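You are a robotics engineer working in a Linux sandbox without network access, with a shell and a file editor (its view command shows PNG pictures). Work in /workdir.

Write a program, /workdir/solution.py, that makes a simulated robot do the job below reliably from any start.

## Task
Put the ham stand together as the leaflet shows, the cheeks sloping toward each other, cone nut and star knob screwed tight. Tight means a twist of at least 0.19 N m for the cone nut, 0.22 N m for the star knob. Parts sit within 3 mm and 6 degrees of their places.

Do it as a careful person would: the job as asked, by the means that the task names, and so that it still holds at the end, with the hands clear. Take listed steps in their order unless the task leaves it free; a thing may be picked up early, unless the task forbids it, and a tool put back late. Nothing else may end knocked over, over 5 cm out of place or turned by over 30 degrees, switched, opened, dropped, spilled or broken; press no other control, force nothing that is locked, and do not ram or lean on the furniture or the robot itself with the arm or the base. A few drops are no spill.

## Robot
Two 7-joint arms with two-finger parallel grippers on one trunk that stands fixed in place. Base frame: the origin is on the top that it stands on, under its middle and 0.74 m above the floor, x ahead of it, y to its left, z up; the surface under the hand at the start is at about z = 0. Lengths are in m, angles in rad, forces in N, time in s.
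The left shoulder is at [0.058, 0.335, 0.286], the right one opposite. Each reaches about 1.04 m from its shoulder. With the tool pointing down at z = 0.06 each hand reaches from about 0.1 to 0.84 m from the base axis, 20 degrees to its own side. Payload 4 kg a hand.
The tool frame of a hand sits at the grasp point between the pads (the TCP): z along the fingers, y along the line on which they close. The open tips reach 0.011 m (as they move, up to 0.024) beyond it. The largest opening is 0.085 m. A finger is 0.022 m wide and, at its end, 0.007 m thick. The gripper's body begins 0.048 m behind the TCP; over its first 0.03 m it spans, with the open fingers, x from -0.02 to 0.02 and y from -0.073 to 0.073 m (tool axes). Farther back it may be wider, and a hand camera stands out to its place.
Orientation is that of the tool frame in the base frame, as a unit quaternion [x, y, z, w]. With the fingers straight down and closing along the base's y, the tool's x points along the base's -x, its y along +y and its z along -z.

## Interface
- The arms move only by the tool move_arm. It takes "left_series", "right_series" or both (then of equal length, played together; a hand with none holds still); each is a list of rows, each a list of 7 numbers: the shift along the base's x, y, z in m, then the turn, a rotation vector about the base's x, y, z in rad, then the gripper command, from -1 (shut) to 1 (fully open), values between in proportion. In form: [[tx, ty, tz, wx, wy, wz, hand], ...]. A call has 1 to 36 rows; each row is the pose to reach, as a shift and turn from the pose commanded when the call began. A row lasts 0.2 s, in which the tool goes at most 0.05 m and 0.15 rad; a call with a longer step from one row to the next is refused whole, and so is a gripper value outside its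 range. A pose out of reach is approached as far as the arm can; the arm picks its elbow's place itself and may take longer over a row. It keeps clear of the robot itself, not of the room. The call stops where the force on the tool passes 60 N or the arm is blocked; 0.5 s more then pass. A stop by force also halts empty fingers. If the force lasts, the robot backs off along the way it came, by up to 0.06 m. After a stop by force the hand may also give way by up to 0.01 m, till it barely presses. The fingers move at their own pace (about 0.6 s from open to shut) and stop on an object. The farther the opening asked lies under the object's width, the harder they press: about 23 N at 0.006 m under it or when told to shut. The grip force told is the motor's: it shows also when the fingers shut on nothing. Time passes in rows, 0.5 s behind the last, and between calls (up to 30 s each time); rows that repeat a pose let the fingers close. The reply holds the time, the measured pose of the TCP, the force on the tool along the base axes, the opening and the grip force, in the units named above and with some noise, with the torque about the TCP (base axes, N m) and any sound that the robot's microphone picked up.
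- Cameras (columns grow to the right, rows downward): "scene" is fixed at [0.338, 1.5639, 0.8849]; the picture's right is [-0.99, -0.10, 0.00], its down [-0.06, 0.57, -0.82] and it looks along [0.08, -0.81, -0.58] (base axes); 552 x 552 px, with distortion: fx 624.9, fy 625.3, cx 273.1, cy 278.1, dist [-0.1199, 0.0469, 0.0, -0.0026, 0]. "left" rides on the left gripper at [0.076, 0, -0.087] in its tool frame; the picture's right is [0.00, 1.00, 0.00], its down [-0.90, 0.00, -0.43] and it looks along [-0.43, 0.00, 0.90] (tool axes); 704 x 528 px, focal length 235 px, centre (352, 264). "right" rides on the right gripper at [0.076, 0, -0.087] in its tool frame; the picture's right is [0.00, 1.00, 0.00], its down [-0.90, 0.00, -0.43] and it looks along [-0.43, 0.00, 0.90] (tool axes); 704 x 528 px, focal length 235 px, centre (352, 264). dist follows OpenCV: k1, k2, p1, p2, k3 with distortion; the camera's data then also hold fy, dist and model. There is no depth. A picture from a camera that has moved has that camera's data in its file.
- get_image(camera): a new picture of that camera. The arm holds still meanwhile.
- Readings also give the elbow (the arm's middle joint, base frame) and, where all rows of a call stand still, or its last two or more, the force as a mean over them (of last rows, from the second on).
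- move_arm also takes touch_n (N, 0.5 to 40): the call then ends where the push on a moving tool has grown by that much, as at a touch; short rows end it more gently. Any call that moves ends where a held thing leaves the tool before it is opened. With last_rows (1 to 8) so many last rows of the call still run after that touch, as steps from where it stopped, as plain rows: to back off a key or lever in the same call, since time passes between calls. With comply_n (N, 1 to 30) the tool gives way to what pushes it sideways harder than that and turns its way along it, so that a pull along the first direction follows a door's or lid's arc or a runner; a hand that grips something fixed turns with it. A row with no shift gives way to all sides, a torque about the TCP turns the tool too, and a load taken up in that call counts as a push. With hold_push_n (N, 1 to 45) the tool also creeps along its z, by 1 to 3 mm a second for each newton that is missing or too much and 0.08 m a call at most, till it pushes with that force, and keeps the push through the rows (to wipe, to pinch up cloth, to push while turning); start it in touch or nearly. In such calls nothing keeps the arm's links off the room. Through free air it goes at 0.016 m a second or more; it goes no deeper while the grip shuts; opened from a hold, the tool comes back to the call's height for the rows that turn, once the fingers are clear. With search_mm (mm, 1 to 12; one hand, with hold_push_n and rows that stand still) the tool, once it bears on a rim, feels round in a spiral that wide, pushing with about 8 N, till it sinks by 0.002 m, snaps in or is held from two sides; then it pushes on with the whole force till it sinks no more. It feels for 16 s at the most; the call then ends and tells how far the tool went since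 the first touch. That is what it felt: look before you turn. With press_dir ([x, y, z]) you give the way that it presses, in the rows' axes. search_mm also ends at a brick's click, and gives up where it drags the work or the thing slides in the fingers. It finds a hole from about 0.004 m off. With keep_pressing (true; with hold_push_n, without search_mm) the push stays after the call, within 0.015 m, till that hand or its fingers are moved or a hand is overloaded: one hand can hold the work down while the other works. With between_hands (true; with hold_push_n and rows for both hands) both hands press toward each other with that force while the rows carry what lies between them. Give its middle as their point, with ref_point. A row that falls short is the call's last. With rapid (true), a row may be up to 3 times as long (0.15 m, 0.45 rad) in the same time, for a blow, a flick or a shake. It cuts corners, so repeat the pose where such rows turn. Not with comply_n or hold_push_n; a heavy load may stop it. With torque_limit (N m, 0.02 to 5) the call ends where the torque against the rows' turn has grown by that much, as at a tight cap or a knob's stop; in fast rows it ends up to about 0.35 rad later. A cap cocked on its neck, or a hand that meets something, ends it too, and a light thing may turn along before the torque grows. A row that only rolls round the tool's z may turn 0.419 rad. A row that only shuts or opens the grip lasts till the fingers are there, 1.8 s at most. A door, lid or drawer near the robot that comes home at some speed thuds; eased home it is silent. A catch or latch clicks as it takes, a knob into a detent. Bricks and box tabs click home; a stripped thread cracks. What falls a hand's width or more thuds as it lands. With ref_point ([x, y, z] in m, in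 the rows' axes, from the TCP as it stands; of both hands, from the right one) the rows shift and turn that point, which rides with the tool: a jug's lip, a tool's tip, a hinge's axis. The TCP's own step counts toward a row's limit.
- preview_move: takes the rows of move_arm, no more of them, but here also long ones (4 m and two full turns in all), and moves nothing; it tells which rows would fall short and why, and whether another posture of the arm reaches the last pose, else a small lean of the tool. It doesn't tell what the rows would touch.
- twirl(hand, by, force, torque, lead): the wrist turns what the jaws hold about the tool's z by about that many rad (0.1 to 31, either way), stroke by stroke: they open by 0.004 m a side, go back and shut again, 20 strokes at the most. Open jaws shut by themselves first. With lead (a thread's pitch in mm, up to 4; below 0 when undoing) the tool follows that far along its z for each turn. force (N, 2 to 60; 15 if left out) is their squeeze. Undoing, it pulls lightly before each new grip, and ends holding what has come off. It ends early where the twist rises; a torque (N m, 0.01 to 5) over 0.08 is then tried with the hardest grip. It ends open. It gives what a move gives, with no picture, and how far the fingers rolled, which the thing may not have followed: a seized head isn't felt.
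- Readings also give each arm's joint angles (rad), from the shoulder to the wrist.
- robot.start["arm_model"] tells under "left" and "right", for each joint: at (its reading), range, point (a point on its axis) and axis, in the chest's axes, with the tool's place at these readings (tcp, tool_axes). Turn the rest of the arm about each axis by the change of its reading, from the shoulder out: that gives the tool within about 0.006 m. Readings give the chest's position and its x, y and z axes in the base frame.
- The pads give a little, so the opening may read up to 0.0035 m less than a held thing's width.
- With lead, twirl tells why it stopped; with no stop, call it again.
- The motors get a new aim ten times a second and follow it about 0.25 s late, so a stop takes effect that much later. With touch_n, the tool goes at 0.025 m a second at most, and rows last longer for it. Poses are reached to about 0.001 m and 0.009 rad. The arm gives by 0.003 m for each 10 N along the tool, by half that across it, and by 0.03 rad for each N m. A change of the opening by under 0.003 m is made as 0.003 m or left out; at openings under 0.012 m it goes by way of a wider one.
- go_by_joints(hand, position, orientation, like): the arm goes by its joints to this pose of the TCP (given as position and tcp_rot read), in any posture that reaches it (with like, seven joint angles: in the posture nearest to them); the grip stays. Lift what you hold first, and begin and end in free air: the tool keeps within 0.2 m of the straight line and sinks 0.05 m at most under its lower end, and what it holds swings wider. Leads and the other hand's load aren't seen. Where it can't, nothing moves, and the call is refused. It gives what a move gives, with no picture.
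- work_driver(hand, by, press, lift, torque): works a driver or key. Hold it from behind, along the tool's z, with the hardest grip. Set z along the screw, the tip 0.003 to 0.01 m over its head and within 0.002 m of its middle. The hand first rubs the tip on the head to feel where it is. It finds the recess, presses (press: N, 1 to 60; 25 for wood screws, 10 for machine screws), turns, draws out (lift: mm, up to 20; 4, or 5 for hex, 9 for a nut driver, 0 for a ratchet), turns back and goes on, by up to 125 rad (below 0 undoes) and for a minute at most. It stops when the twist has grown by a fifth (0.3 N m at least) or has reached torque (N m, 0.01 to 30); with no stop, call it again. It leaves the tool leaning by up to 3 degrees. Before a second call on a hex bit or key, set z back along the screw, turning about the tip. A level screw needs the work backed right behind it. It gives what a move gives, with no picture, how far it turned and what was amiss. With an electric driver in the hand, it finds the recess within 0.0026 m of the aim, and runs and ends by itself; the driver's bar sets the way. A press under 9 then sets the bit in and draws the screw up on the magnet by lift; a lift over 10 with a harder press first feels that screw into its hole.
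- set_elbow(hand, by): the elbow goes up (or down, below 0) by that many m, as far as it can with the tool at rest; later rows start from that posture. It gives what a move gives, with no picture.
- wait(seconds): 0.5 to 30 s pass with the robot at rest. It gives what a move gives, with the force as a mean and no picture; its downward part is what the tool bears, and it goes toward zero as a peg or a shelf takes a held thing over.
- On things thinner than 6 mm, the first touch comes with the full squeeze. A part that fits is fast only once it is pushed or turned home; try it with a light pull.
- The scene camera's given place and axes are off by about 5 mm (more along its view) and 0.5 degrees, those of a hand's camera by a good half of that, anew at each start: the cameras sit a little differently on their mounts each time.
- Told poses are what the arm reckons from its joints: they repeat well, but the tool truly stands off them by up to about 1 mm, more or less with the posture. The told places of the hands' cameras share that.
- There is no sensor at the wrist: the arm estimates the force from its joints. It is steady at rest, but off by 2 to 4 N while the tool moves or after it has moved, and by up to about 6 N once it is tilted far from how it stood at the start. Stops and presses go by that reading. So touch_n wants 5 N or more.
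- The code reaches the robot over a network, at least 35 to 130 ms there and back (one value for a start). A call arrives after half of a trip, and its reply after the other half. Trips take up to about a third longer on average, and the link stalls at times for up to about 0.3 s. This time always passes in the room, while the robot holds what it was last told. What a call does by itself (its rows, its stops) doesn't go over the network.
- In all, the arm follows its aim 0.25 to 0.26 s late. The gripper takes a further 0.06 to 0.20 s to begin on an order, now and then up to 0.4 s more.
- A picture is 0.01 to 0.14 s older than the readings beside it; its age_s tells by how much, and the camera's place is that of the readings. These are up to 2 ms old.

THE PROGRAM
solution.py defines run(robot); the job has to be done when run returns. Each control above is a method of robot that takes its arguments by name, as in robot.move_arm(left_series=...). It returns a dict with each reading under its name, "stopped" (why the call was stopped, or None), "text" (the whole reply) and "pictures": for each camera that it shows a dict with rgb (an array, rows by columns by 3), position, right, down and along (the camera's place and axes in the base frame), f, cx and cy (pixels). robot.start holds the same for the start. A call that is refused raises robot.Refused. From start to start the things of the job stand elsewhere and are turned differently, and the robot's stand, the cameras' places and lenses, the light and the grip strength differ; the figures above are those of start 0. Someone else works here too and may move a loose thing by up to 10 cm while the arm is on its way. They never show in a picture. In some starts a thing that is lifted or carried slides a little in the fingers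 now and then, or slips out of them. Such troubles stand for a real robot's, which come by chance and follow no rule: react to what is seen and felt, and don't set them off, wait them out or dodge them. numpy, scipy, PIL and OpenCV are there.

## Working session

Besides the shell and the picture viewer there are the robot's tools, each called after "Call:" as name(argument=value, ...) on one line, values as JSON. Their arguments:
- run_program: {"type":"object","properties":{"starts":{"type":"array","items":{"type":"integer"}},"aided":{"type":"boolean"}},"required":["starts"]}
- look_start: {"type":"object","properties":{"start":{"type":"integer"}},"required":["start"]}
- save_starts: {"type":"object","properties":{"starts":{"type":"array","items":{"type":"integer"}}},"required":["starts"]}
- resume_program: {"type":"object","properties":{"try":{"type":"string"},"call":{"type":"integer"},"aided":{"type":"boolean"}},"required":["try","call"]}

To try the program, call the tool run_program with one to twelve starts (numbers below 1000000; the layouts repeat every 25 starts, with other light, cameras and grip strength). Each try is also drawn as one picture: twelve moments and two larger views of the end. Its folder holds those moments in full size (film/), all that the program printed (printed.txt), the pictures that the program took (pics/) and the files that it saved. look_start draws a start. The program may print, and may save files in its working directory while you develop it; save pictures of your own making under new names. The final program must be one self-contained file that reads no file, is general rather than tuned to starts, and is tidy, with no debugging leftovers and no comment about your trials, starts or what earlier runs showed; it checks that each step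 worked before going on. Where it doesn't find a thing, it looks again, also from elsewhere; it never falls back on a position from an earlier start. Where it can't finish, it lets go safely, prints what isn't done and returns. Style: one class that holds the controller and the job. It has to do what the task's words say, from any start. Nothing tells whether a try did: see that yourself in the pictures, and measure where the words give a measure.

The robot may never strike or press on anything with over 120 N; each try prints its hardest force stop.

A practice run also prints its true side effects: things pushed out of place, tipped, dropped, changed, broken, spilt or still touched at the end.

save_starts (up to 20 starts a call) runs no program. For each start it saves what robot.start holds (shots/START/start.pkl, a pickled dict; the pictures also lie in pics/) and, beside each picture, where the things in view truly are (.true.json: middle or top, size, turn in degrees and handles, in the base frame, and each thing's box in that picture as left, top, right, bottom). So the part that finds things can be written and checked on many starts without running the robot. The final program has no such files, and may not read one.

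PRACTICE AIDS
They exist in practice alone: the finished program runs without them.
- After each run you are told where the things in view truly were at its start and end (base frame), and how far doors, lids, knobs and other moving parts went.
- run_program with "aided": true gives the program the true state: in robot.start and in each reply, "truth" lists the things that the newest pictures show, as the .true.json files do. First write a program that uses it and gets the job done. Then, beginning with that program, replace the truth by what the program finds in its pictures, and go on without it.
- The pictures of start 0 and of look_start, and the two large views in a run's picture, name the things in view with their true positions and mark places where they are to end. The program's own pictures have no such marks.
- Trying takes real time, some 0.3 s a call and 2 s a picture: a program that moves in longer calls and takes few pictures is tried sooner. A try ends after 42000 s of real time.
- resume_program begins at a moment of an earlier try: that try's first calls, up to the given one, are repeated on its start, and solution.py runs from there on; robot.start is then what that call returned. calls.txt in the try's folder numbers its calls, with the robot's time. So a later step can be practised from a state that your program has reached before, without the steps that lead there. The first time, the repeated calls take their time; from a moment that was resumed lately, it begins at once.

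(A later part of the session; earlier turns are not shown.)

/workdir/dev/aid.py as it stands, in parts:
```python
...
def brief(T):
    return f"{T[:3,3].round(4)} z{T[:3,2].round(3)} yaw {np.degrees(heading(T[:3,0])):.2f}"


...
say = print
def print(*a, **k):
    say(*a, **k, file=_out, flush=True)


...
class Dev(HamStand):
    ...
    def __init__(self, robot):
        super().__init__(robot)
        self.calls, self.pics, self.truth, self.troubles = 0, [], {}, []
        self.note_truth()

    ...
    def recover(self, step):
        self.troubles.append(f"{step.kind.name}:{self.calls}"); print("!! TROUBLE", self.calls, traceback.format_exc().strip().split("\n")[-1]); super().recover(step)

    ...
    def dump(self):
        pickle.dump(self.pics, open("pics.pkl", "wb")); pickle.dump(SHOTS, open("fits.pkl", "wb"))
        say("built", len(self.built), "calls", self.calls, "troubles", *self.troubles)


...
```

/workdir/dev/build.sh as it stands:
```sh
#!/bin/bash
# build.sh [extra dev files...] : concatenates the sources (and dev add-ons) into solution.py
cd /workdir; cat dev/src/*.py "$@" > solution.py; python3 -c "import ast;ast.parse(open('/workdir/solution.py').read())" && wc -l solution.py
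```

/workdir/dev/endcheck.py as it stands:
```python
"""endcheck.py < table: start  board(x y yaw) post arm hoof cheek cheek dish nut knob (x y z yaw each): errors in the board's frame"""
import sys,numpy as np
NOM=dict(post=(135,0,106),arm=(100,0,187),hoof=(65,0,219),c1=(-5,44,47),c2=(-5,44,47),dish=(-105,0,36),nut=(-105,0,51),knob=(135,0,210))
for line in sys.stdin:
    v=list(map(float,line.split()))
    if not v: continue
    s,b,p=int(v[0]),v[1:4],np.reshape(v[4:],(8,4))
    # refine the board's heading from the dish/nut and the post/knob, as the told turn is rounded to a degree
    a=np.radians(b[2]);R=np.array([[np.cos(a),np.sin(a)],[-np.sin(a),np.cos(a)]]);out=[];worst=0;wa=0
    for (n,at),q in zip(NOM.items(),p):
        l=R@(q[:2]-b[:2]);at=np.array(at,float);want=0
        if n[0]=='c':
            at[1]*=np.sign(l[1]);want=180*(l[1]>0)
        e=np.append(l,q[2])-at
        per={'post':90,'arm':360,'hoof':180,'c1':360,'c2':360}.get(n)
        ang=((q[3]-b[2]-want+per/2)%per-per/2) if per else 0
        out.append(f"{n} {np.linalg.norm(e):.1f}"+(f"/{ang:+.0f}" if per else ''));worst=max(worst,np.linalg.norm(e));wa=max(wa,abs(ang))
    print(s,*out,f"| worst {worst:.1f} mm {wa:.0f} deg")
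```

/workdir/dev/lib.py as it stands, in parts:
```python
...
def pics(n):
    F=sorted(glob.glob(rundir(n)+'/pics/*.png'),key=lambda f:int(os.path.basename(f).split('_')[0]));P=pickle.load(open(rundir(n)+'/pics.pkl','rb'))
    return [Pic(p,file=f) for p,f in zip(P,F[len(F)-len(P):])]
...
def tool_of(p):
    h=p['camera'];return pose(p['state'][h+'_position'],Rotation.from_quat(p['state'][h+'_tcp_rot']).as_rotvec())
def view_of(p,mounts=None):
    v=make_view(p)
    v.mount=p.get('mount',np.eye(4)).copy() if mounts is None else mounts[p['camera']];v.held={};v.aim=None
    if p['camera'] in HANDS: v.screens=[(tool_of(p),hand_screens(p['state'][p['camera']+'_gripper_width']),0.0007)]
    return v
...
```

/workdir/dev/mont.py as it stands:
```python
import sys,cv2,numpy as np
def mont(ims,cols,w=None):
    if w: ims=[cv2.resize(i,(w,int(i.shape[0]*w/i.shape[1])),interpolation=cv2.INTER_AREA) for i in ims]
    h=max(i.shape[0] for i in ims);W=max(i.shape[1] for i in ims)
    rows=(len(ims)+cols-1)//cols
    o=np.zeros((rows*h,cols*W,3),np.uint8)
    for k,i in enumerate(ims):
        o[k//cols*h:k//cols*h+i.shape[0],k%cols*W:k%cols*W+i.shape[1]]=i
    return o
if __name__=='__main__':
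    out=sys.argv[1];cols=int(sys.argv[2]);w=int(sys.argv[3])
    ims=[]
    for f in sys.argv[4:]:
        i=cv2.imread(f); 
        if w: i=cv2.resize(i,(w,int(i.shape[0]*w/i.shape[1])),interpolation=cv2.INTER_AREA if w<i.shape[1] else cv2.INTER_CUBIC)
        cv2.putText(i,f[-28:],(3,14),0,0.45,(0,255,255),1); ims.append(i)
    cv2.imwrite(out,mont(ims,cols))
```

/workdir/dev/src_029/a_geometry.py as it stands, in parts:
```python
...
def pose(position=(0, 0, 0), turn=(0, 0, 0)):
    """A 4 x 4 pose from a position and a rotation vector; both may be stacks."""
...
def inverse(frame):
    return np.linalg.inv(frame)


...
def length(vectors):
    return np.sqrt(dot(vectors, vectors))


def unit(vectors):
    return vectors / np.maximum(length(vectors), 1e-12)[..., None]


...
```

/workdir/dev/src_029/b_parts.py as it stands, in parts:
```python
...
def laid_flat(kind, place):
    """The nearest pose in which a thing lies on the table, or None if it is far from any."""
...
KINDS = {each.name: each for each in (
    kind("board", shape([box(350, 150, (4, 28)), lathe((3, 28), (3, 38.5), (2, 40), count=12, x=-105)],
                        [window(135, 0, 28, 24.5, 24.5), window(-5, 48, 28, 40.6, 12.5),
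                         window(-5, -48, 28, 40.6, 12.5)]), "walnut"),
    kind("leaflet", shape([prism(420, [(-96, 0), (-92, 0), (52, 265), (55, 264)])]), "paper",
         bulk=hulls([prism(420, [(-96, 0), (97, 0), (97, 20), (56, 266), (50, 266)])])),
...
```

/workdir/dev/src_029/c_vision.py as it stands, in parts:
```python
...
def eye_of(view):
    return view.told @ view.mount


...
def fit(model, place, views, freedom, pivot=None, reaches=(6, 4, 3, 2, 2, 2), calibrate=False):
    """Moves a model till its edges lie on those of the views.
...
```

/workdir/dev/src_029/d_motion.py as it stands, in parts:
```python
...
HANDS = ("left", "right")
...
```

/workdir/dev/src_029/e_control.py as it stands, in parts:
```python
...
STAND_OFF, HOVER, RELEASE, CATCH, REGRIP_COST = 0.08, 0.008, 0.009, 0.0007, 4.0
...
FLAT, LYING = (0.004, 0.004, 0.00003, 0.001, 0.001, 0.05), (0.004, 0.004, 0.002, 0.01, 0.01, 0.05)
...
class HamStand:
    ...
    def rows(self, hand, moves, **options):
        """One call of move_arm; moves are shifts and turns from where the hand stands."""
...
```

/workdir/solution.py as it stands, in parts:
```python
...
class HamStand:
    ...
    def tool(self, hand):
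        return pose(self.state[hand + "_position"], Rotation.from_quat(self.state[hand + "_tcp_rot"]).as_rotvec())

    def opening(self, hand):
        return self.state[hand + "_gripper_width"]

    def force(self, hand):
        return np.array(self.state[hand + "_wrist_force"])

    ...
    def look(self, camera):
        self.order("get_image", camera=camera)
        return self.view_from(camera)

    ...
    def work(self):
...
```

View /workdir/v/a.png

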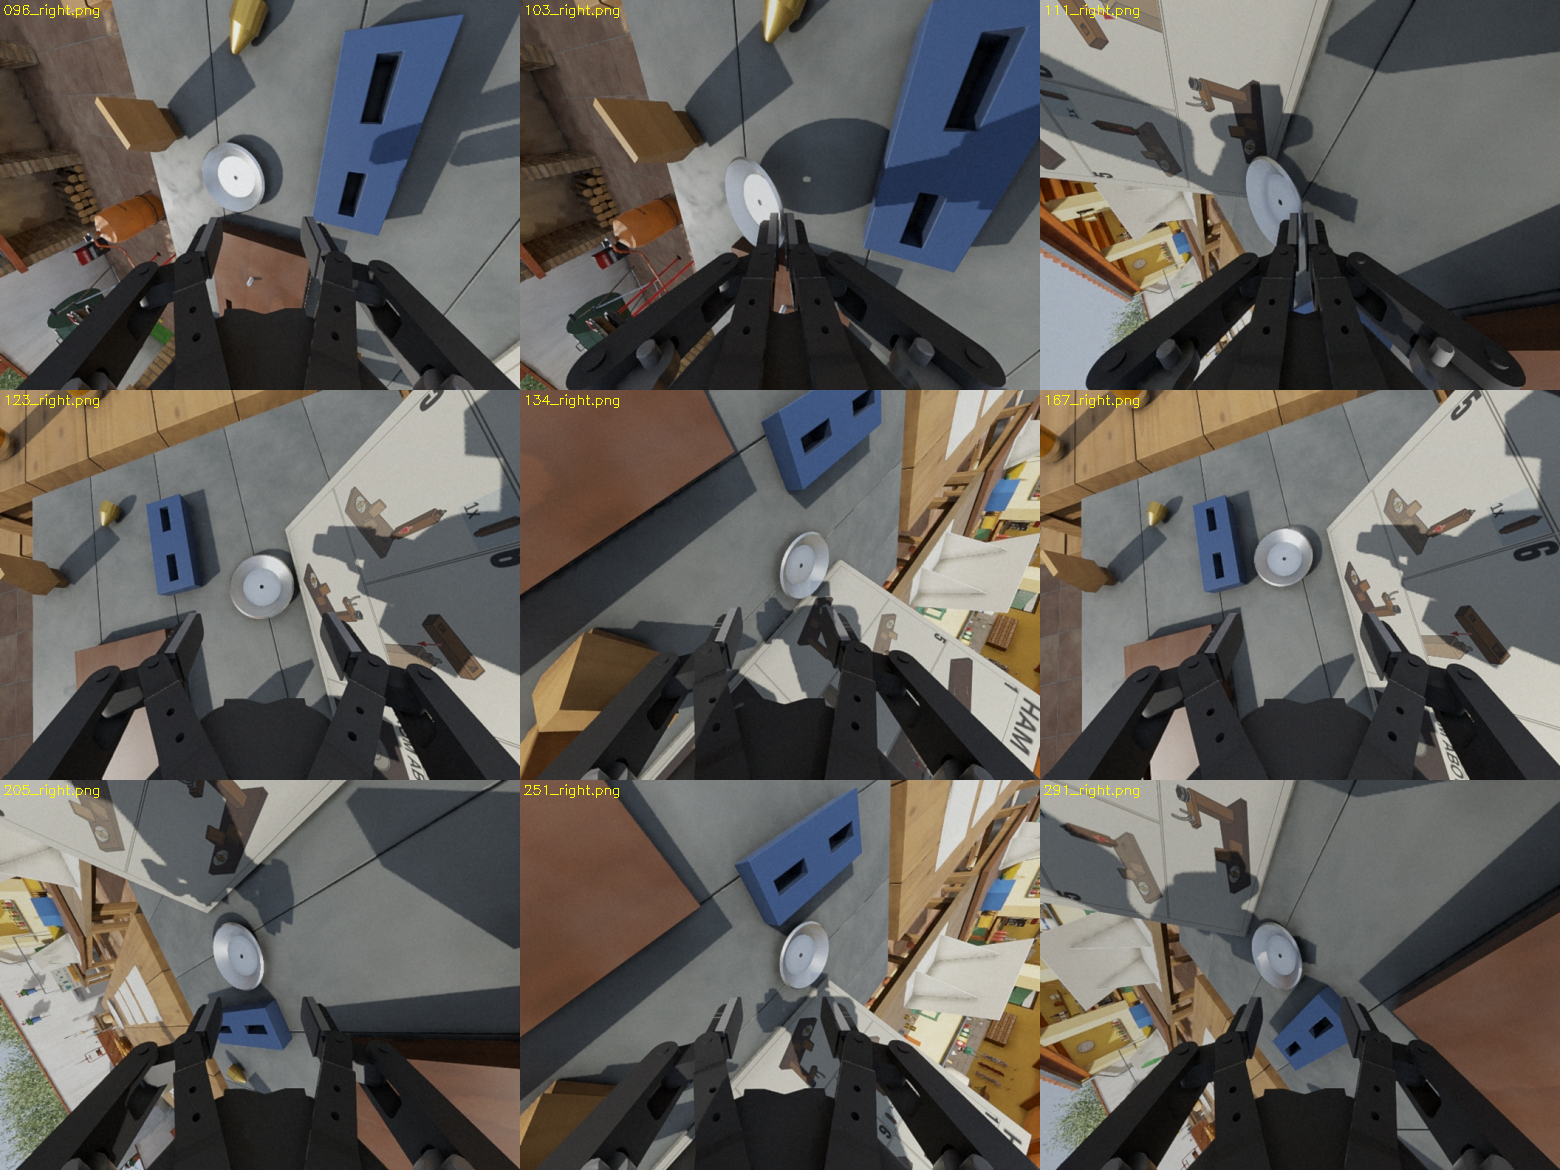

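```bash
cd /workdir/dev; sed -i 's/self.calls, self.pics, self.truth, self.troubles = /self.calls, self.pics, self.truth, self.mishaps = /; s/self.troubles.append(f/self.mishaps.append(f/; s/"troubles", \*self.troubles/"troubles", *self.mishaps/' aid.py; grep -n "troubles\|mishaps" aid.py *.py | grep -v solution_029 | cut -c1-140 | sort -u | head; sed -i "s/want=180\*(l\[1\]>0)/want=180*(l[1]<0)/" endcheck.py; python3 endcheck.py < end029.txt | sed 's/.*|//' | tr '\n' ';'
cat > x5.py <<'E'


class Early(Dev):
    def advance(self, step):
        if len(self.built) >= 2 or len(self.mishaps) >= 6: raise KeyboardInterrupt
        super().advance(step)

    def set_jaws(self, hand, opening):
        super().set_jaws(hand, opening)
        if opening == 0:
            print(f"  [{self.calls}] shut w {self.opening(hand)} F {self.force(hand)} tool {brief(self.tool(hand))} y{self.tool(hand)[:3,1].round(2)}")
            self.look(hand); print("     truth", {n: (t['centre'], t['tilt']) for n, t in self.truth.items() if n == 'dish'})


def run(robot):
    j = Early(robot)
    try: j.work()
    except KeyboardInterrupt: pass
    except Exception: print(traceback.format_exc()); say(traceback.format_exc()[-400:])
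    finally: j.dump()
E
cd ..; dev/build.sh dev/aid.py dev/x5.py
```

```text
aid.py:139:        self.mishaps.append(f"{step.kind.name}:{self.calls}"); print("!! TROUBLE", self.calls, traceback.format_exc().strip().spl
aid.py:194:        say("built", len(self.built), "calls", self.calls, "troubles", *self.mishaps)
aid.py:66:        self.calls, self.pics, self.truth, self.mishaps = 0, [], {}, []
 worst 1.7 mm 1 deg; worst 1.5 mm 2 deg; worst 1.0 mm 1 deg; worst 1.3 mm 3 deg; worst 1.6 mm 1 deg; worst 2.4 mm 2 deg; worst 2.0 mm 2 deg; worst 1.7 mm 1 deg; worst 2.0 mm 2 deg; worst 1.0 mm 1 deg; worst 0.9 mm 2 deg; worst 2.0 mm 1 deg;1960 solution.py
```

Call:
run_program(starts=[203,200,201,209], aided=true)

```text
start 203: the program ran to its end; ended at 708 s after 293 calls; force stops 0; side effects: none; picture: runs/030_start203/film.png
truly, at the start (base frame, m): ham stand board middle [0.541, -0.192, 0.02], turned 136.0 degrees; stand post middle [0.404, -0.27, 0.1], turned 144.0 degrees; stand arm middle [0.409, 0.084, 0.009], turned -171.0 degrees; hoof rest middle [0.236, -0.006, 0.049], turned 124.0 degrees; side cheek middle [0.857, -0.311, 0.039], turned 169.0 degrees; side cheek middle [0.457, -0.299, 0.039], turned -127.0 degrees; steel dish middle [0.743, -0.341, 0.008], turned 52.0 degrees; cone nut middle [0.83, -0.458, 0.014], turned 104.0 degrees; star knob middle [0.54, -0.006, 0.014], turned -116.0 degrees; leaflet middle [0.331, -0.497, 0.133], turned 134.0 degrees; parts block middle [0.267, -0.052, 0.013], turned 124.0 degrees
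truly, at the end (base frame, m): ham stand board middle [0.541, -0.192, 0.02], turned 135.0 degrees; stand post middle [0.404, -0.27, 0.1], turned 144.0 degrees; stand arm middle [0.409, 0.084, 0.009], turned -171.0 degrees; hoof rest middle [0.236, -0.006, 0.049], turned 124.0 degrees; side cheek middle [0.857, -0.311, 0.039], turned 169.0 degrees; side cheek middle [0.457, -0.299, 0.039], turned -127.0 degrees; steel dish middle [0.615, -0.266, 0.036], turned -76.0 degrees; cone nut middle [0.615, -0.266, 0.051], turned -130.0 degrees; star knob middle [0.54, -0.006, 0.014], turned -116.0 degrees; leaflet middle [0.331, -0.497, 0.133], turned 134.0 degrees; cheek holder middle [0.686, -0.474, 0.013], turned 135.0 degrees; parts block middle [0.267, -0.052, 0.013], turned 124.0 degrees
built 2 calls 293 troubles dish:128

start 200: the program ran to its end; ended at 788 s after 244 calls; force stops 0; side effects: none; picture: runs/030_start200/film.png
truly, at the start (base frame, m): ham stand board middle [0.445, 0.381, 0.02], turned -134.0 degrees; stand post middle [0.259, 0.25, 0.1], turned -168.0 degrees; stand arm middle [0.288, 0.487, 0.009], turned 53.0 degrees; hoof rest middle [0.218, 0.082, 0.049], turned -142.0 degrees; side cheek middle [0.774, 0.659, 0.039], turned 82.0 degrees; side cheek middle [0.662, 0.736, 0.039], turned 99.0 degrees; steel dish middle [0.497, 0.684, 0.008], turned 43.0 degrees; cone nut middle [0.744, 0.413, 0.014], turned -173.0 degrees; star knob middle [0.102, 0.049, 0.014], turned 161.0 degrees; cheek holder middle [0.651, 0.58, 0.013], turned -135.0 degrees; parts block middle [0.261, 0.116, 0.013], turned -142.0 degrees; leaflet middle [0.579, 0.158, 0.133], turned -130.0 degrees
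truly, at the end (base frame, m): ham stand board middle [0.444, 0.381, 0.02], turned -134.0 degrees; stand post middle [0.259, 0.25, 0.1], turned -168.0 degrees; stand arm middle [0.288, 0.487, 0.009], turned 53.0 degrees; hoof rest middle [0.218, 0.082, 0.049], turned -142.0 degrees; side cheek middle [0.774, 0.659, 0.039], turned 82.0 degrees; side cheek middle [0.662, 0.736, 0.039], turned 99.0 degrees; steel dish middle [0.518, 0.456, 0.036], turned 25.0 degrees; cone nut middle [0.518, 0.456, 0.051], turned 84.0 degrees; star knob middle [0.102, 0.049, 0.014], turned 161.0 degrees; leaflet middle [0.579, 0.158, 0.133], turned -130.0 degrees; cheek holder middle [0.651, 0.58, 0.013], turned -135.0 degrees
built 2 calls 244 troubles

start 201: the program ran to its end; ended at 726 s after 297 calls; force stops 0; side effects: none; picture: runs/030_start201/film.png
truly, at the start (base frame, m): ham stand board middle [0.467, -0.291, 0.02], turned -120.0 degrees; stand post middle [0.167, 0.024, 0.1], turned 59.0 degrees; stand arm middle [0.256, 0.018, 0.009], turned -124.0 degrees; hoof rest middle [0.203, -0.137, 0.049], turned 128.0 degrees; side cheek middle [0.665, -0.436, 0.039], turned 72.0 degrees; side cheek middle [0.73, -0.343, 0.039], turned 126.0 degrees; steel dish middle [0.741, -0.51, 0.008], turned -159.0 degrees; cone nut middle [0.488, -0.552, 0.014], turned 103.0 degrees; star knob middle [0.136, -0.229, 0.014], turned -33.0 degrees; leaflet middle [0.275, -0.58, 0.133], turned 129.0 degrees; cheek holder middle [0.686, -0.615, 0.013], turned 135.0 degrees; parts block middle [0.237, -0.18, 0.013], turned 128.0 degrees
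truly, at the end (base frame, m): ham stand board middle [0.467, -0.292, 0.02], turned -120.0 degrees; stand post middle [0.167, 0.024, 0.1], turned 59.0 degrees; stand arm middle [0.256, 0.018, 0.009], turned -124.0 degrees; hoof rest middle [0.203, -0.137, 0.049], turned 128.0 degrees; side cheek middle [0.665, -0.436, 0.039], turned 72.0 degrees; side cheek middle [0.73, -0.343, 0.039], turned 126.0 degrees; steel dish middle [0.52, -0.2, 0.036], turned -118.0 degrees; cone nut middle [0.519, -0.2, 0.051], turned -64.0 degrees; star knob middle [0.136, -0.229, 0.014], turned -33.0 degrees; parts block middle [0.237, -0.18, 0.013], turned 128.0 degrees; leaflet middle [0.276, -0.578, 0.133], turned 130.0 degrees
built 2 calls 297 troubles dish:82

start 209: the program ran to its end; ended at 726 s after 289 calls; force stops 0; side effects: none; picture: runs/030_start209/film.png
truly, at the start (base frame, m): ham stand board middle [0.585, -0.256, 0.02], turned -30.0 degrees; stand post middle [0.37, -0.131, 0.1], turned -135.0 degrees; stand arm middle [0.318, -0.286, 0.009], turned 5.0 degrees; hoof rest middle [0.14, -0.032, 0.049], turned 152.0 degrees; side cheek middle [0.852, -0.549, 0.039], turned 133.0 degrees; side cheek middle [0.552, -0.7, 0.039], turned 102.0 degrees; steel dish middle [0.438, -0.389, 0.008], turned -102.0 degrees; cone nut middle [0.491, -0.484, 0.014], turned 127.0 degrees; star knob middle [0.432, -0.066, 0.014], turned 58.0 degrees; leaflet middle [0.266, -0.565, 0.133], turned 139.0 degrees; cheek holder middle [0.65, -0.58, 0.013], turned 135.0 degrees
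truly, at the end (base frame, m): ham stand board middle [0.586, -0.255, 0.02], turned -31.0 degrees; stand post middle [0.37, -0.131, 0.1], turned -135.0 degrees; stand arm middle [0.318, -0.286, 0.009], turned 5.0 degrees; hoof rest middle [0.14, -0.032, 0.049], turned 152.0 degrees; side cheek middle [0.852, -0.549, 0.039], turned 133.0 degrees; side cheek middle [0.552, -0.7, 0.039], turned 102.0 degrees; steel dish middle [0.495, -0.202, 0.036], turned -99.0 degrees; cone nut middle [0.495, -0.202, 0.051], turned 43.0 degrees; star knob middle [0.432, -0.066, 0.014], turned 58.0 degrees; leaflet middle [0.266, -0.565, 0.133], turned 139.0 degrees
built 2 calls 289 troubles dish:87
```

```bash
cd /workdir; cp dev/solution_029.py solution.py; for s in 203 201 209; do echo "#### $s"; sed -n '/===== steel dish/,/===== cone nut/p' runs/030_start$s/log.txt | grep -v "^    lower\|locate\|review" | cut -c1-210; grep calibrate runs/030_start$s/log.txt; done
```

```text
#### 203
===== steel dish call 39 t 72.6
    calibrate 6 [-2.9 -0.1 -3.7] [0.12 0.39 0.18] err [-0.0 0.0 -0.6] tilt 0/0 dyaw -0
    regain steel dish merit 0.82 moved [-0.1 1.1 -2.8] 0.2deg err [-0.4 0.1 -2.7] tilt 0/0 dyaw 0 #23 0.8s
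    track steel dish 0.61/13 moved [-0.5 2.3 -0.1] [ 0.2 -0.1 -0. ] err [-0.9 2.4 0.1] tilt 0/0 dyaw 0 #24
   inspect steel dish False False [125.6 -73.7 -25.4] 0.0deg
   plan steel dish right cost 8.04 direct False grip [50.7 0.0 29.4] z[-0.42  0.   -0.91] w0.0035 lean 25 0.2s
    track steel dish 0.71/1 moved [0.9 -3.0 -0.0] [-0. -0.  0.] err [-0.0 -0.6 0.1] tilt 0/0 dyaw 0 #25
  [92] shut w 0.0059 F [2.2 1.2 2.2] tool [ 0.7045 -0.3743  0.0309] z[ 0.328  0.276 -0.904] yaw -49.83 y[-0.69 -0.58 -0.43]
     truth {'dish': ([0.743, -0.342, 0.008], 0)}
    inhand steel dish merit 0.72 moved [-0.8 -1.6 4.6] 2.3deg err [0.5 1.1 -1.4] tilt 23/22 dyaw 0 #26 0.4s
   set_down 95
    inhand steel dish merit 0.72 moved [0.5 1.7 -0.9] 0.7deg err [-0.6 0.2 -2.1] tilt 1/0 dyaw 0 #27 0.4s
    regain steel dish merit 0.77 moved [-0.7 1.7 -0.6] 0.4deg err [-1.4 1.2 -2.5] tilt 0/0 dyaw 0 #28 0.7s
    track steel dish 0.64/1 moved [-0.2 1.5 -0.2] [-0.  -0.4  0.1] err [-1.7 2.6 0.1] tilt 0/0 dyaw 0 #29
   inspect steel dish False False [-87.2 -220.5 -25.4] 0.0deg
   plan steel dish right cost 2.08 direct True grip [54.9 0.0 28.4] z[-0.62  0.   -0.79] w0.0035 lean 38 0.0s
    track steel dish 0.73/1 moved [1.7 0.6 -0.0] [ 0.  -0.  -0.1] err [0.0 3.2 0.1] tilt 0/0 dyaw 0 #30
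  [126] shut w 0.0 F [-0.9  0.7  1. ] tool [ 0.5171 -0.4312  0.0293] z[ 0.162 -0.591 -0.79 ] yaw 15.01 y[ 0.2  -0.76  0.61]
     truth {'dish': ([0.536, -0.49, 0.008], 0)}
steel dish: the steel dish slipped out of the fingers; trying again
!! TROUBLE 128 RuntimeError: the steel dish slipped out of the fingers
    regain board merit 1.09 moved [0.4 -0.2 -0.0] 0.1deg err [0.4 -0.2 -0.6] tilt 0/0 dyaw -0 #31 0.7s
    track board 0.91/1 moved [-0.0 0.0 -0.0] [-0.  0. -0.] err [0.4 -0.2 -0.6] tilt 0/0 dyaw -0 #32
    regain steel dish merit 0.60 moved [3.9 -7.0 -5.1] 5.4deg err [-2.3 2.3 0.9] tilt 7/0 dyaw 0 #33 0.7s
    seek steel dish v2 r0.12 merit 0.76 err [-1.8 2.2 -0.8] tilt 0/0 dyaw 0 #34 0.6s
    track steel dish 0.69/1 moved [0.0 0.3 -0.2] [-0.2 -0.4  0.3] err [-1.8 2.5 0.1] tilt 0/0 dyaw 0 #35
   inspect steel dish False False [-82.7 -223.3 -25.1] 0.0deg
   plan steel dish right cost 2.09 direct True grip [54.9 0.0 28.4] z[-0.62  0.   -0.79] w0.0035 lean 38 0.0s
    track steel dish 0.72/1 moved [1.5 -0.7 -0.0] [ 0.  -0.  -0.2] err [-0.3 1.8 0.1] tilt 0/0 dyaw 0 #36
  [171] shut w 0.004 F [-1.9  0.  -0.1] tool [ 0.5449 -0.4356  0.0294] z[-0.105 -0.612 -0.784] yaw 169.81 y[ 0.14  0.77 -0.62]
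     truth {'dish': ([0.536, -0.49, 0.008], 0)}
    inhand steel dish merit 0.71 moved [-0.4 -0.6 2.5] 2.0deg err [0.2 -0.5 -1.7] tilt 10/10 dyaw 0 #37 0.4s
    inhand steel dish merit 0.68 moved [0.2 0.5 0.8] 0.6deg err [0.7 -1.6 -2.4] tilt 1/0 dyaw 0 #38 0.4s
    track board 0.86/1 moved [-0.4 -0.8 0.8] [ 0.   0.5 -0.1] err [0.1 -1.0 0.2] tilt 1/0 dyaw -0 #39
    inhand steel dish merit 0.62 moved [-0.8 -0.2 0.7] 0.2deg err [1.1 -2.2 -2.7] tilt 0/0 dyaw 0 #40 0.4s
    inhand steel dish merit 0.66 moved [-0.2 0.2 -1.8] 0.9deg err [-0.0 0.2 -2.0] tilt 1/1 dyaw 0 #41 0.4s
    regain steel dish merit 0.78 moved [-0.3 -0.3 -1.9] 0.3deg err [-0.3 -0.1 -3.0] tilt 1/0 dyaw 0 #42 0.7s
    track steel dish 0.71/1 moved [0.0 0.0 -0.0] [ 0.1 -0.1 -0. ] err [-0.3 -0.1 -3.0] tilt 1/0 dyaw 0 #43
    track board 0.87/1 moved [-0.2 0.1 -1.2] [-0.1 -0.2  0.2] err [-0.2 -0.8 -0.5] tilt 1/0 dyaw -0 #44
   inspect steel dish True True [0.1 0.6 -0.4] 0.9deg
===== cone nut call 203 t 385.5
    calibrate 6 [-0.3 -0.0 -3.7] [ 0.1  -0.01  0.54] err [1.1 -0.9 -0.3] tilt 0/0 dyaw -1
    calibrate 6 [-2.9 -0.1 -3.7] [0.12 0.39 0.18] err [-0.0 0.0 -0.6] tilt 0/0 dyaw -0
#### 201
===== steel dish call 32 t 62.0
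    calibrate 6 [-2.7 -1.2 -4.9] [0.27 0.2  0.04] err [0.2 -0.6 0.8] tilt 0/0 dyaw 0
    regain steel dish merit 0.65 moved [-0.7 -0.4 -0.2] 0.5deg err [-0.2 -0.1 -0.1] tilt 0/0 dyaw 0 #23 0.8s
    seek steel dish v2 r0.12 merit 0.67 err [-0.2 -0.1 -0.1] tilt 0/0 dyaw 0 #24 0.6s
    regain steel dish merit 0.65 moved [-0.7 -0.4 -0.3] 0.7deg err [-0.2 -0.1 -0.2] tilt 1/0 dyaw 0 #25 0.4s
    seek steel dish v2 r0.12 tumbled merit 0.67 err [-0.2 -0.1 -0.3] tilt 1/0 dyaw 0 #26 0.6s
    track steel dish 0.70/1 moved [-0.1 -0.1 -0.2] [-0.4  0.3 -0.3] err [-0.2 -0.2 0.1] tilt 0/0 dyaw 0 #27
   inspect steel dish False False [221.9 -309.9 -26.8] 0.0deg
   plan steel dish right cost 8.28 direct False grip [50.7 0.0 29.4] z[-0.42  0.   -0.91] w0.0035 lean 25 0.2s
    track steel dish 0.80/1 moved [0.6 0.7 -0.0] [-0.   0.   0.3] err [0.3 0.6 0.1] tilt 0/0 dyaw 0 #28
  [78] shut w 0.0075 F [-0.4 -0.5  3.8] tool [ 0.748  -0.4597  0.0319] z[-0.048 -0.431 -0.901] yaw -6.99 y[-0.11 -0.89  0.43]
     truth {'dish': ([0.742, -0.509, 0.009], 1)}
    inhand steel dish merit 0.61 moved [-0.2 1.3 2.0] 2.7deg err [0.5 0.0 0.9] tilt 23/23 dyaw 0 #29 0.4s
   set_down 81
  [82] move_arm {} [701.1 -440.5 140.8] F [-0.3, -0.4, 0.6] T [0.2, 0.02, -0.11] w 0.0 32.6 stopped in row 6 (right hand): the held thing left the tool; the commanded pose is now the measured one
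steel dish: the steel dish slipped out of the fingers; trying again
!! TROUBLE 82 RuntimeError: the steel dish slipped out of the fingers
    regain board merit 1.01 moved [0.1 -0.0 0.1] 0.3deg err [0.2 -0.6 0.8] tilt 0/0 dyaw 0 #30 0.7s
    track board 0.88/1 moved [-0.0 0.0 0.0] [0. 0. 0.] err [0.2 -0.6 0.8] tilt 0/0 dyaw 0 #31
    regain steel dish merit 0.03 moved [2.1 0.4 -1.1] 0.2deg err [-52.3 -28.2 7.6] tilt 18/0 dyaw 0 <<<BAD #32 0.7s
    seek steel dish v2 r0.12 merit 0.71 err [-0.3 -0.5 -0.2] tilt 0/0 dyaw 0 #33 0.5s
    regain steel dish merit 0.03 moved [2.0 -0.3 -0.6] 0.1deg err [-52.4 -28.8 8.1] tilt 18/0 dyaw 0 <<<BAD #34 0.9s
    seek steel dish v4 r0.19 merit 0.74 err [-0.3 -0.2 -0.7] tilt 0/0 dyaw 0 #35 1.0s
    track steel dish 0.76/1 moved [-0.1 0.5 -0.1] [-0.   0.1  0.2] err [-0.3 0.3 0.1] tilt 0/0 dyaw 0 #36
   inspect steel dish False False [227.5 -258.4 -26.9] 0.0deg
    regain steel dish merit 0.74 moved [0.1 -0.6 -0.6] 0.8deg err [-0.3 -0.3 -0.5] tilt 1/0 dyaw 0 #37 0.6s
    track steel dish 0.73/1 moved [0.1 -0.3 -0.4] [-0.7 -0.2  0.1] err [-0.3 -0.5 0.1] tilt 0/0 dyaw 0 #38
   inspect steel dish False False [227.6 -259.2 -26.9] 0.0deg
   plan steel dish right cost 2.08 direct True grip [54.9 0.0 28.4] z[-0.62  0.   -0.79] w0.0035 lean 38 0.0s
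    track steel dish 0.69/1 moved [-0.7 -0.6 0.0] [ 0. -0. -0.] err [-0.9 -1.1 0.1] tilt 0/0 dyaw 0 #39
  [131] shut w 0.0044 F [-1.8 -1.5  3.4] tool [ 0.6986 -0.4878  0.0306] z[ 0.536  0.307 -0.787] yaw -59.75 y[-0.68 -0.4  -0.62]
     truth {'dish': ([0.746, -0.46, 0.008], 0)}
    inhand steel dish merit 0.49 moved [0.9 0.5 0.4] 2.5deg err [-1.6 -2.0 0.4] tilt 10/10 dyaw 0 #40 0.4s
    inhand steel dish merit 0.58 moved [-1.2 0.8 0.7] 0.5deg err [-0.7 -2.0 -0.3] tilt 1/1 dyaw 0 #41 0.4s
    track board 0.86/1 moved [-0.3 -0.5 0.6] [-0.5 -0.2  0.1] err [-0.2 -0.9 1.4] tilt 0/0 dyaw 0 #42
    inhand steel dish merit 0.60 moved [0.3 0.3 -0.7] 0.2deg err [-0.9 -3.3 0.3] tilt 0/0 dyaw 0 #43 0.4s
    inhand steel dish merit 0.62 moved [0.8 -0.4 -0.3] 0.6deg err [-0.5 -2.1 0.6] tilt 1/0 dyaw 0 #44 0.4s
    regain steel dish merit 0.70 moved [0.0 2.3 -0.9] 0.1deg err [-0.5 0.1 -0.3] tilt 1/0 dyaw 0 #45 0.9s
    seek steel dish v2 r0.12 merit 0.71 err [-0.5 0.1 -0.3] tilt 0/0 dyaw 0 #46 0.6s
    regain steel dish merit 0.69 moved [0.0 2.3 -1.0] 0.1deg err [-0.5 0.1 -0.4] tilt 1/0 dyaw 0 #47 0.4s
    seek steel dish v2 r0.12 tumbled merit 0.68 err [-0.5 0.1 -0.4] tilt 1/0 dyaw 0 #48 0.6s
    track steel dish 0.70/1 moved [0.0 -0.0 -0.1] [ 0.  -0.  -0.1] err [-0.5 0.1 -0.4] tilt 1/0 dyaw 0 #49
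    track board 0.84/1 moved [0.3 0.5 -0.7] [ 0.4  0.  -0. ] err [0.1 -0.5 0.7] tilt 0/0 dyaw 0 #50
   inspect steel dish True True [0.8 0.3 0.6] 0.6deg
===== cone nut call 177 t 327.9
    calibrate 6 [-3.8 -0.9 -5.5] [ 0.34  0.33 -0.05] err [0.6 -0.7 1.1] tilt 0/0 dyaw 1
    calibrate 6 [-2.7 -1.2 -4.9] [0.27 0.2  0.04] err [0.2 -0.6 0.8] tilt 0/0 dyaw 0
#### 209
===== steel dish call 32 t 59.5
    calibrate 6 [-0.1 2.2 4.2] [ 0.01  0.3  -0.29] err [-0.4 -0.9 0.5] tilt 0/0 dyaw 0
    regain steel dish merit 0.67 moved [0.6 0.7 -1.0] 0.4deg err [0.1 -1.2 -0.9] tilt 0/0 dyaw 0 #23 0.8s
    seek steel dish v2 r0.12 merit 0.69 err [0.1 -1.2 -0.9] tilt 0/0 dyaw 0 #24 0.7s
    regain steel dish merit 0.70 moved [0.5 0.7 -1.1] 1.1deg err [0.0 -1.2 -1.0] tilt 1/0 dyaw 0 #25 0.5s
    seek steel dish v2 r0.12 tumbled merit 0.69 err [0.1 -1.2 -1.0] tilt 1/0 dyaw 0 #26 0.6s
    track steel dish 0.62/13 moved [0.1 -0.2 -0.2] [ 0.1 -0.4 -0.4] err [0.1 -1.4 0.1] tilt 0/0 dyaw 0 #27
   inspect steel dish False False [-55.3 -185.7 -26.4] 0.0deg
   plan steel dish right cost 2.09 direct True grip [54.9 0.0 28.4] z[-0.62  0.   -0.79] w0.0035 lean 38 0.0s
    track steel dish 0.76/1 moved [-2.2 -1.2 -0.0] [-0.  -0.   0.3] err [-2.1 -2.6 0.1] tilt 0/0 dyaw 0 #28
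  [85] shut w 0.0058 F [-0.4 -0.5  5.7] tool [ 0.428  -0.4452  0.0314] z[ 0.09   0.611 -0.787] yaw 171.45 y[0.12 0.78 0.62]
     truth {'dish': ([0.438, -0.39, 0.009], 2)}
  [87] move_arm {} [426.6 -446.8 69.5] F [-0.7, -0.9, -0.4] T [0.07, 0.06, -0.24] w 0.0 35.7 stopped in row 8 (right hand): the held thing left the tool; the commanded pose is now the measured one
steel dish: the steel dish slipped out of the fingers; trying again
!! TROUBLE 87 RuntimeError: the steel dish slipped out of the fingers
    regain board merit 1.04 moved [-0.5 -0.5 -0.2] 0.1deg err [-0.9 -1.4 0.3] tilt 0/0 dyaw 0 #29 0.7s
    track board 0.93/1 moved [-0.0 -0.0 -0.0] [-0.  0. -0.] err [-0.9 -1.4 0.3] tilt 0/0 dyaw 0 #30
    regain steel dish merit 0.57 moved [14.9 10.8 -8.0] 2.8deg err [-0.4 -0.2 -1.9] tilt 10/0 dyaw 0 #31 0.7s
    seek steel dish v2 r0.12 merit 0.68 err [-0.2 -1.4 -0.8] tilt 0/0 dyaw 0 #32 0.5s
    regain steel dish merit 0.66 moved [15.3 9.6 -7.1] 11.8deg err [0.1 -1.4 -1.0] tilt 2/0 dyaw 0 #33 0.4s
    seek steel dish v2 r0.12 tumbled merit 0.69 err [0.0 -1.4 -0.9] tilt 1/0 dyaw 0 #34 0.5s
    track steel dish 0.63/1 moved [0.2 0.1 -0.0] [-0.  0. -1.] err [0.0 -1.3 0.1] tilt 0/0 dyaw 0 #35
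   inspect steel dish False False [-43.0 -181.2 -26.0] 0.0deg
    regain steel dish merit 0.69 moved [-0.1 -0.1 -1.3] 0.6deg err [-0.1 -1.4 -1.2] tilt 1/0 dyaw 0 #36 0.7s
    seek steel dish v2 r0.12 merit 0.68 err [-0.1 -1.4 -1.1] tilt 0/0 dyaw 0 #37 0.5s
    regain steel dish merit 0.67 moved [-0.2 -0.1 -1.3] 1.2deg err [-0.2 -1.4 -1.2] tilt 1/0 dyaw 0 #38 0.4s
    seek steel dish v2 r0.12 tumbled merit 0.68 err [-0.2 -1.4 -1.3] tilt 2/0 dyaw 0 #39 0.5s
    track steel dish 0.60/13 moved [0.1 -0.1 -0.3] [ 0.5 -0.3  0.2] err [-0.0 -1.6 0.1] tilt 0/0 dyaw 0 #40
   inspect steel dish False False [-43.0 -181.6 -26.0] 0.0deg
   plan steel dish right cost 2.07 direct True grip [54.9 0.0 28.4] z[-0.62  0.   -0.79] w0.0035 lean 38 0.0s
    track steel dish 0.71/1 moved [-2.5 0.8 -0.0] [ 0.   0.  -0.1] err [-2.6 -0.8 0.1] tilt 0/0 dyaw 0 #41
  [142] shut w 0.005 F [0.9 0.  6.3] tool [ 0.4063 -0.4217  0.0309] z[ 0.466  0.41  -0.784] yaw 131.54 y[0.59 0.52 0.62]
     truth {'dish': ([0.449, -0.386, 0.009], 3)}
    inhand steel dish merit 0.57 moved [0.3 -0.2 3.3] 1.4deg err [-1.7 1.0 -0.8] tilt 12/9 dyaw 0 #42 0.5s
    inhand steel dish merit 0.66 moved [-0.8 -1.5 0.6] 1.6deg err [-1.2 -0.2 -1.7] tilt 2/2 dyaw 0 #43 0.4s
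    track board 0.81/1 moved [-0.3 1.5 -0.0] [0.  0.5 0.2] err [-1.0 0.1 0.3] tilt 0/0 dyaw 0 #44
    inhand steel dish merit 0.78 moved [0.3 -0.8 -1.7] 0.6deg err [-2.6 -1.9 -0.4] tilt 0/0 dyaw 0 #45 0.4s
    inhand steel dish merit 0.78 moved [0.4 -0.9 -3.3] 0.5deg err [-2.8 -3.0 0.4] tilt 1/1 dyaw 0 #46 0.4s
    regain steel dish merit 0.76 moved [2.3 1.1 -0.6] 0.6deg err [-0.5 -1.9 -0.2] tilt 0/0 dyaw 0 #47 0.7s
    track steel dish 0.70/1 moved [-0.0 -0.0 -0.0] [-0.3  0.1 -0.1] err [-0.5 -1.9 -0.2] tilt 1/0 dyaw 0 #48
    track board 0.80/1 moved [1.0 0.2 0.1] [-0.1 -0.2 -0.1] err [-0.1 0.3 0.4] tilt 0/0 dyaw 0 #49
   inspect steel dish True True [-0.3 -1.3 1.2] 0.7deg
===== cone nut call 176 t 332.3
    calibrate 6 [1.9 1.8 2.2] [-0.09  0.01  0.16] err [-0.7 -1.9 1.6] tilt 0/0 dyaw -0
    calibrate 6 [-0.1 2.2 4.2] [ 0.01  0.3  -0.29] err [-0.4 -0.9 0.5] tilt 0/0 dyaw 0
    calibrate 6 [-2.0 -1.0 -1.8] [ 0.33  0.24 -0.2 ] err [0.0 0.9 2.3] tilt 0/0 dyaw -0
```

```bash
cd /workdir/dev; cat lib.py; cat st.py; cat slips.py
```

```text
import glob,sys,os
for f in sorted(glob.glob('/workdir/dev/src/*.py')):
    pass
_src=''.join(open(f).read() for f in sorted(glob.glob('/workdir/dev/src/*.py')))+open('/workdir/dev/aid.py').read()
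open('/tmp/_all.py','w').write(_src)
exec(compile(_src,'/tmp/_all.py','exec'))
from mont import mont
def rundir(n): return glob.glob(f'/workdir/runs/{n:03d}_*' if isinstance(n,int) else f'/workdir/runs/{n[0]:03d}_start{n[1]}')[0]
class Pic(dict):
    def __missing__(s,k):
        if k!='rgb':raise KeyError(k)
        s['rgb']=cv2.imread(s['file'])[...,::-1];return s['rgb']
def pics(n):
    F=sorted(glob.glob(rundir(n)+'/pics/*.png'),key=lambda f:int(os.path.basename(f).split('_')[0]));P=pickle.load(open(rundir(n)+'/pics.pkl','rb'))
    return [Pic(p,file=f) for p,f in zip(P,F[len(F)-len(P):])]
def pic(n,call): return min(pics(n),key=lambda p:abs(p['call']-call))
def saved(n,name='state'): return Record(**pickle.load(open(rundir(n)+f'/{name}.pkl','rb')))
def tool_of(p):
    h=p['camera'];return pose(p['state'][h+'_position'],Rotation.from_quat(p['state'][h+'_tcp_rot']).as_rotvec())
def view_of(p,mounts=None):
    v=make_view(p)
    v.mount=p.get('mount',np.eye(4)).copy() if mounts is None else mounts[p['camera']];v.held={};v.aim=None
    if p['camera'] in HANDS: v.screens=[(tool_of(p),hand_screens(p['state'][p['camera']+'_gripper_width']),0.0007)]
    return v
def show(ims,cols,f='/workdir/v/a.png'): cv2.imwrite(f,mont(ims,cols))
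from lib import *
import lib
def job(run,call):
    """The job as it stood at a saved advance, with the arms as in the next picture."""
    d=rundir(run);P=[p for p in pics(run) if p['call']>=call][0]
    class R: start=dict(pickle.load(open('/workdir/shots/%d/start.pkl'%(run[1]%25),'rb')),**P['state'])
    j=Dev(R);j.restore(f'{d}/s{call}.pkl');j.state=R.start
    for n,q in P['things'].items(): j.things[n].place=q
    return j
import glob,re,collections,sys
C=collections.defaultdict(lambda:[0,0]);S=collections.defaultdict(lambda:[0,0])
for f in sorted(sum((glob.glob(f'/workdir/runs/0{r}*/log.txt') for r in sys.argv[1:]),[])):
    key=None
    for l in open(f):
        if m:=re.match(r'   plan (.*?) (left|right) cost ([\d.]+) direct (\w+) grip (\[.*?\]) z(\[.*?\]) w([\d.]+)',l):
            key=(m[1].split()[-1],round(float(m[7])*1000),round(float(m[6][1:-1].split()[2]),1));C[key][0]+=1;S[f.split('/')[-2]][0]+=1
        if 'TROUBLE' in l and ('slipped out' in l or 'slid' in l) and key: C[key][1]+=1;S[f.split('/')[-2]][1]+=1
for k in sorted(C): print(k,C[k],end='; ')
print();print({k[-3:]:v[1] for k,v in S.items()})
```

```bash
cd /workdir/dev; cat > dishbias.py <<'E'
"""dishbias.py RUNS: error of the last look before each dish pinch, toward the hand (+) and sideways, with the outcome"""
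from lib import *
import re
K=KINDS['dish'];rows=[]
for d in sorted(sum((glob.glob(f'/workdir/runs/0{r}*') for r in sys.argv[1:]),[])):
    if not os.path.exists(d+'/pics.pkl'): continue
    n=(int(d.split('/')[-1][:3]),int(d.split('start')[1]));P=pics(n)
    slips=[int(m[1]) for m in re.finditer(r'TROUBLE (\d+) .*dish (slipped|has slid)',open(d+'/log.txt').read())]
    for p in P:
        h=p['camera']
        if h not in HANDS or 'steel dish' not in p['things'] or not p['truth']: continue
        T=tool_of(p);pl=p['things']['steel dish'];w=p['state'][h+'_gripper_width']
        loc=inverse(pl)@T@pose(STAND_OFF*Z)
        if abs(w-.06)>.004 or not .045<length(loc[:2,3])<.063 or not .02<loc[2,3]<.035: continue
        t=[t for t in p['truth'] if t['name']=='steel dish']
        if not t or t[0]['centre'][2]>.01: continue
        v=view_of(p);true=np.array([*t[0]['centre'][:2],0])
        f,s=fit(K.model,laid_flat(K,pl),[v],FLAT)
        out=unit((T[:3,3]-true)*(1,1,0));e=f[:3,3]-true;cam=unit((eye_of(v)[:3,3]-true)*(1,1,0))
        slip=[c-p['call'] for c in slips if 0<c-p['call']<25]
        rows.append((e@out,e@np.cross(Z,out),e@cam,e@np.cross(Z,cam)))
        say(n,p['call'],f"lean {np.degrees(np.arccos(-T[2,2])):.0f} out {1e3*e@out:.1f} cam {1e3*e@cam:.1f} side {1e3*e@np.cross(Z,cam):.1f} earlier {1e3*(pl[:3,3]-true)@out:.1f} sup {s:.2f}",'SLIP' if slip else '',*slip)
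say(np.mean(rows,0)*1e3,np.std(rows,0)*1e3)
E
python3 dishbias.py 24 26 28 30
```

```text
(24, 107) 82 lean 50 out 1.2 cam 1.1 side 0.3 earlier 0.0 sup 0.79 
(24, 111) 75 lean 38 out 1.2 cam 1.3 side -0.1 earlier 0.1 sup 0.80 
(24, 115) 94 lean 38 out 1.8 cam 1.8 side 0.5 earlier 1.1 sup 0.77 
(24, 122) 92 lean 50 out 2.7 cam 3.1 side -0.4 earlier 0.6 sup 0.80 
(24, 124) 83 lean 50 out 1.1 cam 1.2 side 0.1 earlier 0.8 sup 0.73 
(24, 125) 93 lean 50 out 0.4 cam 0.5 side -0.2 earlier -0.6 sup 0.77 
(24, 129) 83 lean 50 out 1.3 cam 1.2 side 0.4 earlier -0.2 sup 0.77 
(24, 146) 98 lean 50 out 1.5 cam 2.1 side 1.2 earlier 1.3 sup 0.76 
(26, 152) 79 lean 38 out 1.2 cam 0.9 side -1.0 earlier -0.2 sup 0.73 
(26, 153) 77 lean 25 out 0.9 cam 1.9 side 1.5 earlier 0.9 sup 0.75 
(26, 153) 115 lean 38 out 2.9 cam 3.1 side -0.2 earlier 0.8 sup 0.81 SLIP 7
(26, 155) 75 lean 38 out 1.0 cam 1.4 side -0.4 earlier 0.8 sup 0.75 
(26, 156) 96 lean 38 out -0.6 cam -0.4 side 0.5 earlier -1.3 sup 0.85 
(26, 157) 91 lean 38 out 0.5 cam 0.4 side 0.2 earlier -0.2 sup 0.82 
(26, 158) 81 lean 38 out 0.4 cam 0.0 side 0.8 earlier 0.1 sup 0.83 
(26, 159) 83 lean 38 out 1.2 cam 1.5 side -0.4 earlier 0.6 sup 0.84 
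(26, 162) 81 lean 38 out 0.8 cam 1.1 side -0.3 earlier -0.3 sup 0.85 
(26, 166) 77 lean 38 out -0.8 cam 0.0 side -1.8 earlier -3.0 sup 0.76 
(26, 167) 84 lean 38 out 1.2 cam 1.5 side 0.5 earlier 0.3 sup 0.79 
(26, 168) 79 lean 38 out -0.2 cam -0.2 side -0.1 earlier -0.9 sup 0.81 SLIP 5
(26, 168) 115 lean 38 out -0.9 cam -0.4 side -1.2 earlier -1.1 sup 0.78 
(28, 175) 89 lean 38 out -0.2 cam -0.2 side -0.2 earlier -0.1 sup 0.84 
(28, 176) 81 lean 25 out -0.5 cam -0.0 side -0.9 earlier -1.0 sup 0.82 
(28, 176) 113 lean 38 out 1.8 cam 1.9 side -0.0 earlier 2.2 sup 0.71 
(28, 179) 107 lean 38 out 1.7 cam 1.8 side 0.3 earlier 1.4 sup 0.78 SLIP 5
(28, 179) 167 lean 38 out 2.0 cam 1.9 side 0.8 earlier 1.6 sup 0.87 SLIP 15
(28, 185) 82 lean 38 out 1.2 cam 1.8 side -1.0 earlier -0.1 sup 0.84 
(28, 186) 75 lean 38 out -0.0 cam 0.3 side 0.7 earlier -1.2 sup 0.79 
(28, 188) 87 lean 38 out 2.1 cam 2.2 side 0.1 earlier 1.3 sup 0.81 
(28, 189) 83 lean 38 out 0.0 cam -0.8 side -1.6 earlier 0.2 sup 0.77 SLIP 5
(28, 189) 141 lean 38 out 0.5 cam -0.4 side -1.9 earlier 1.0 sup 0.78 
(28, 190) 79 lean 38 out 2.0 cam 1.7 side -1.0 earlier 1.0 sup 0.78 
(28, 194) 86 lean 38 out -1.7 cam -1.5 side -0.7 earlier -1.5 sup 0.68 
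(28, 195) 82 lean 38 out 1.4 cam 2.2 side -1.4 earlier 0.4 sup 0.79 
(28, 197) 85 lean 38 out -0.2 cam 0.3 side -1.1 earlier -0.7 sup 0.77 
(28, 199) 80 lean 38 out -0.2 cam -0.0 side 0.4 earlier -0.7 sup 0.61 
(30, 200) 90 lean 38 out -0.9 cam -0.7 side -0.6 earlier 0.1 sup 0.79 
(30, 201) 74 lean 25 out 0.6 cam 0.6 side 0.1 earlier -0.2 sup 0.80 SLIP 8
(30, 201) 127 lean 38 out 1.4 cam 1.4 side -0.2 earlier 0.5 sup 0.69 
(30, 203) 88 lean 25 out 0.4 cam 0.6 side 0.2 earlier -0.8 sup 0.71 
(30, 203) 122 lean 38 out 3.1 cam 3.2 side 0.5 earlier 3.0 sup 0.73 SLIP 6
(30, 203) 167 lean 38 out 1.8 cam 1.8 side -0.2 earlier 2.2 sup 0.72 
(30, 209) 81 lean 38 out 2.9 cam 3.3 side -0.3 earlier 1.4 sup 0.76 SLIP 6
(30, 209) 138 lean 38 out 2.4 cam 2.7 side 0.0 earlier 1.1 sup 0.71 
[ 0.9074 -0.2727  1.075  -0.1979] [1.117  0.9874 1.1658 0.7526]
```

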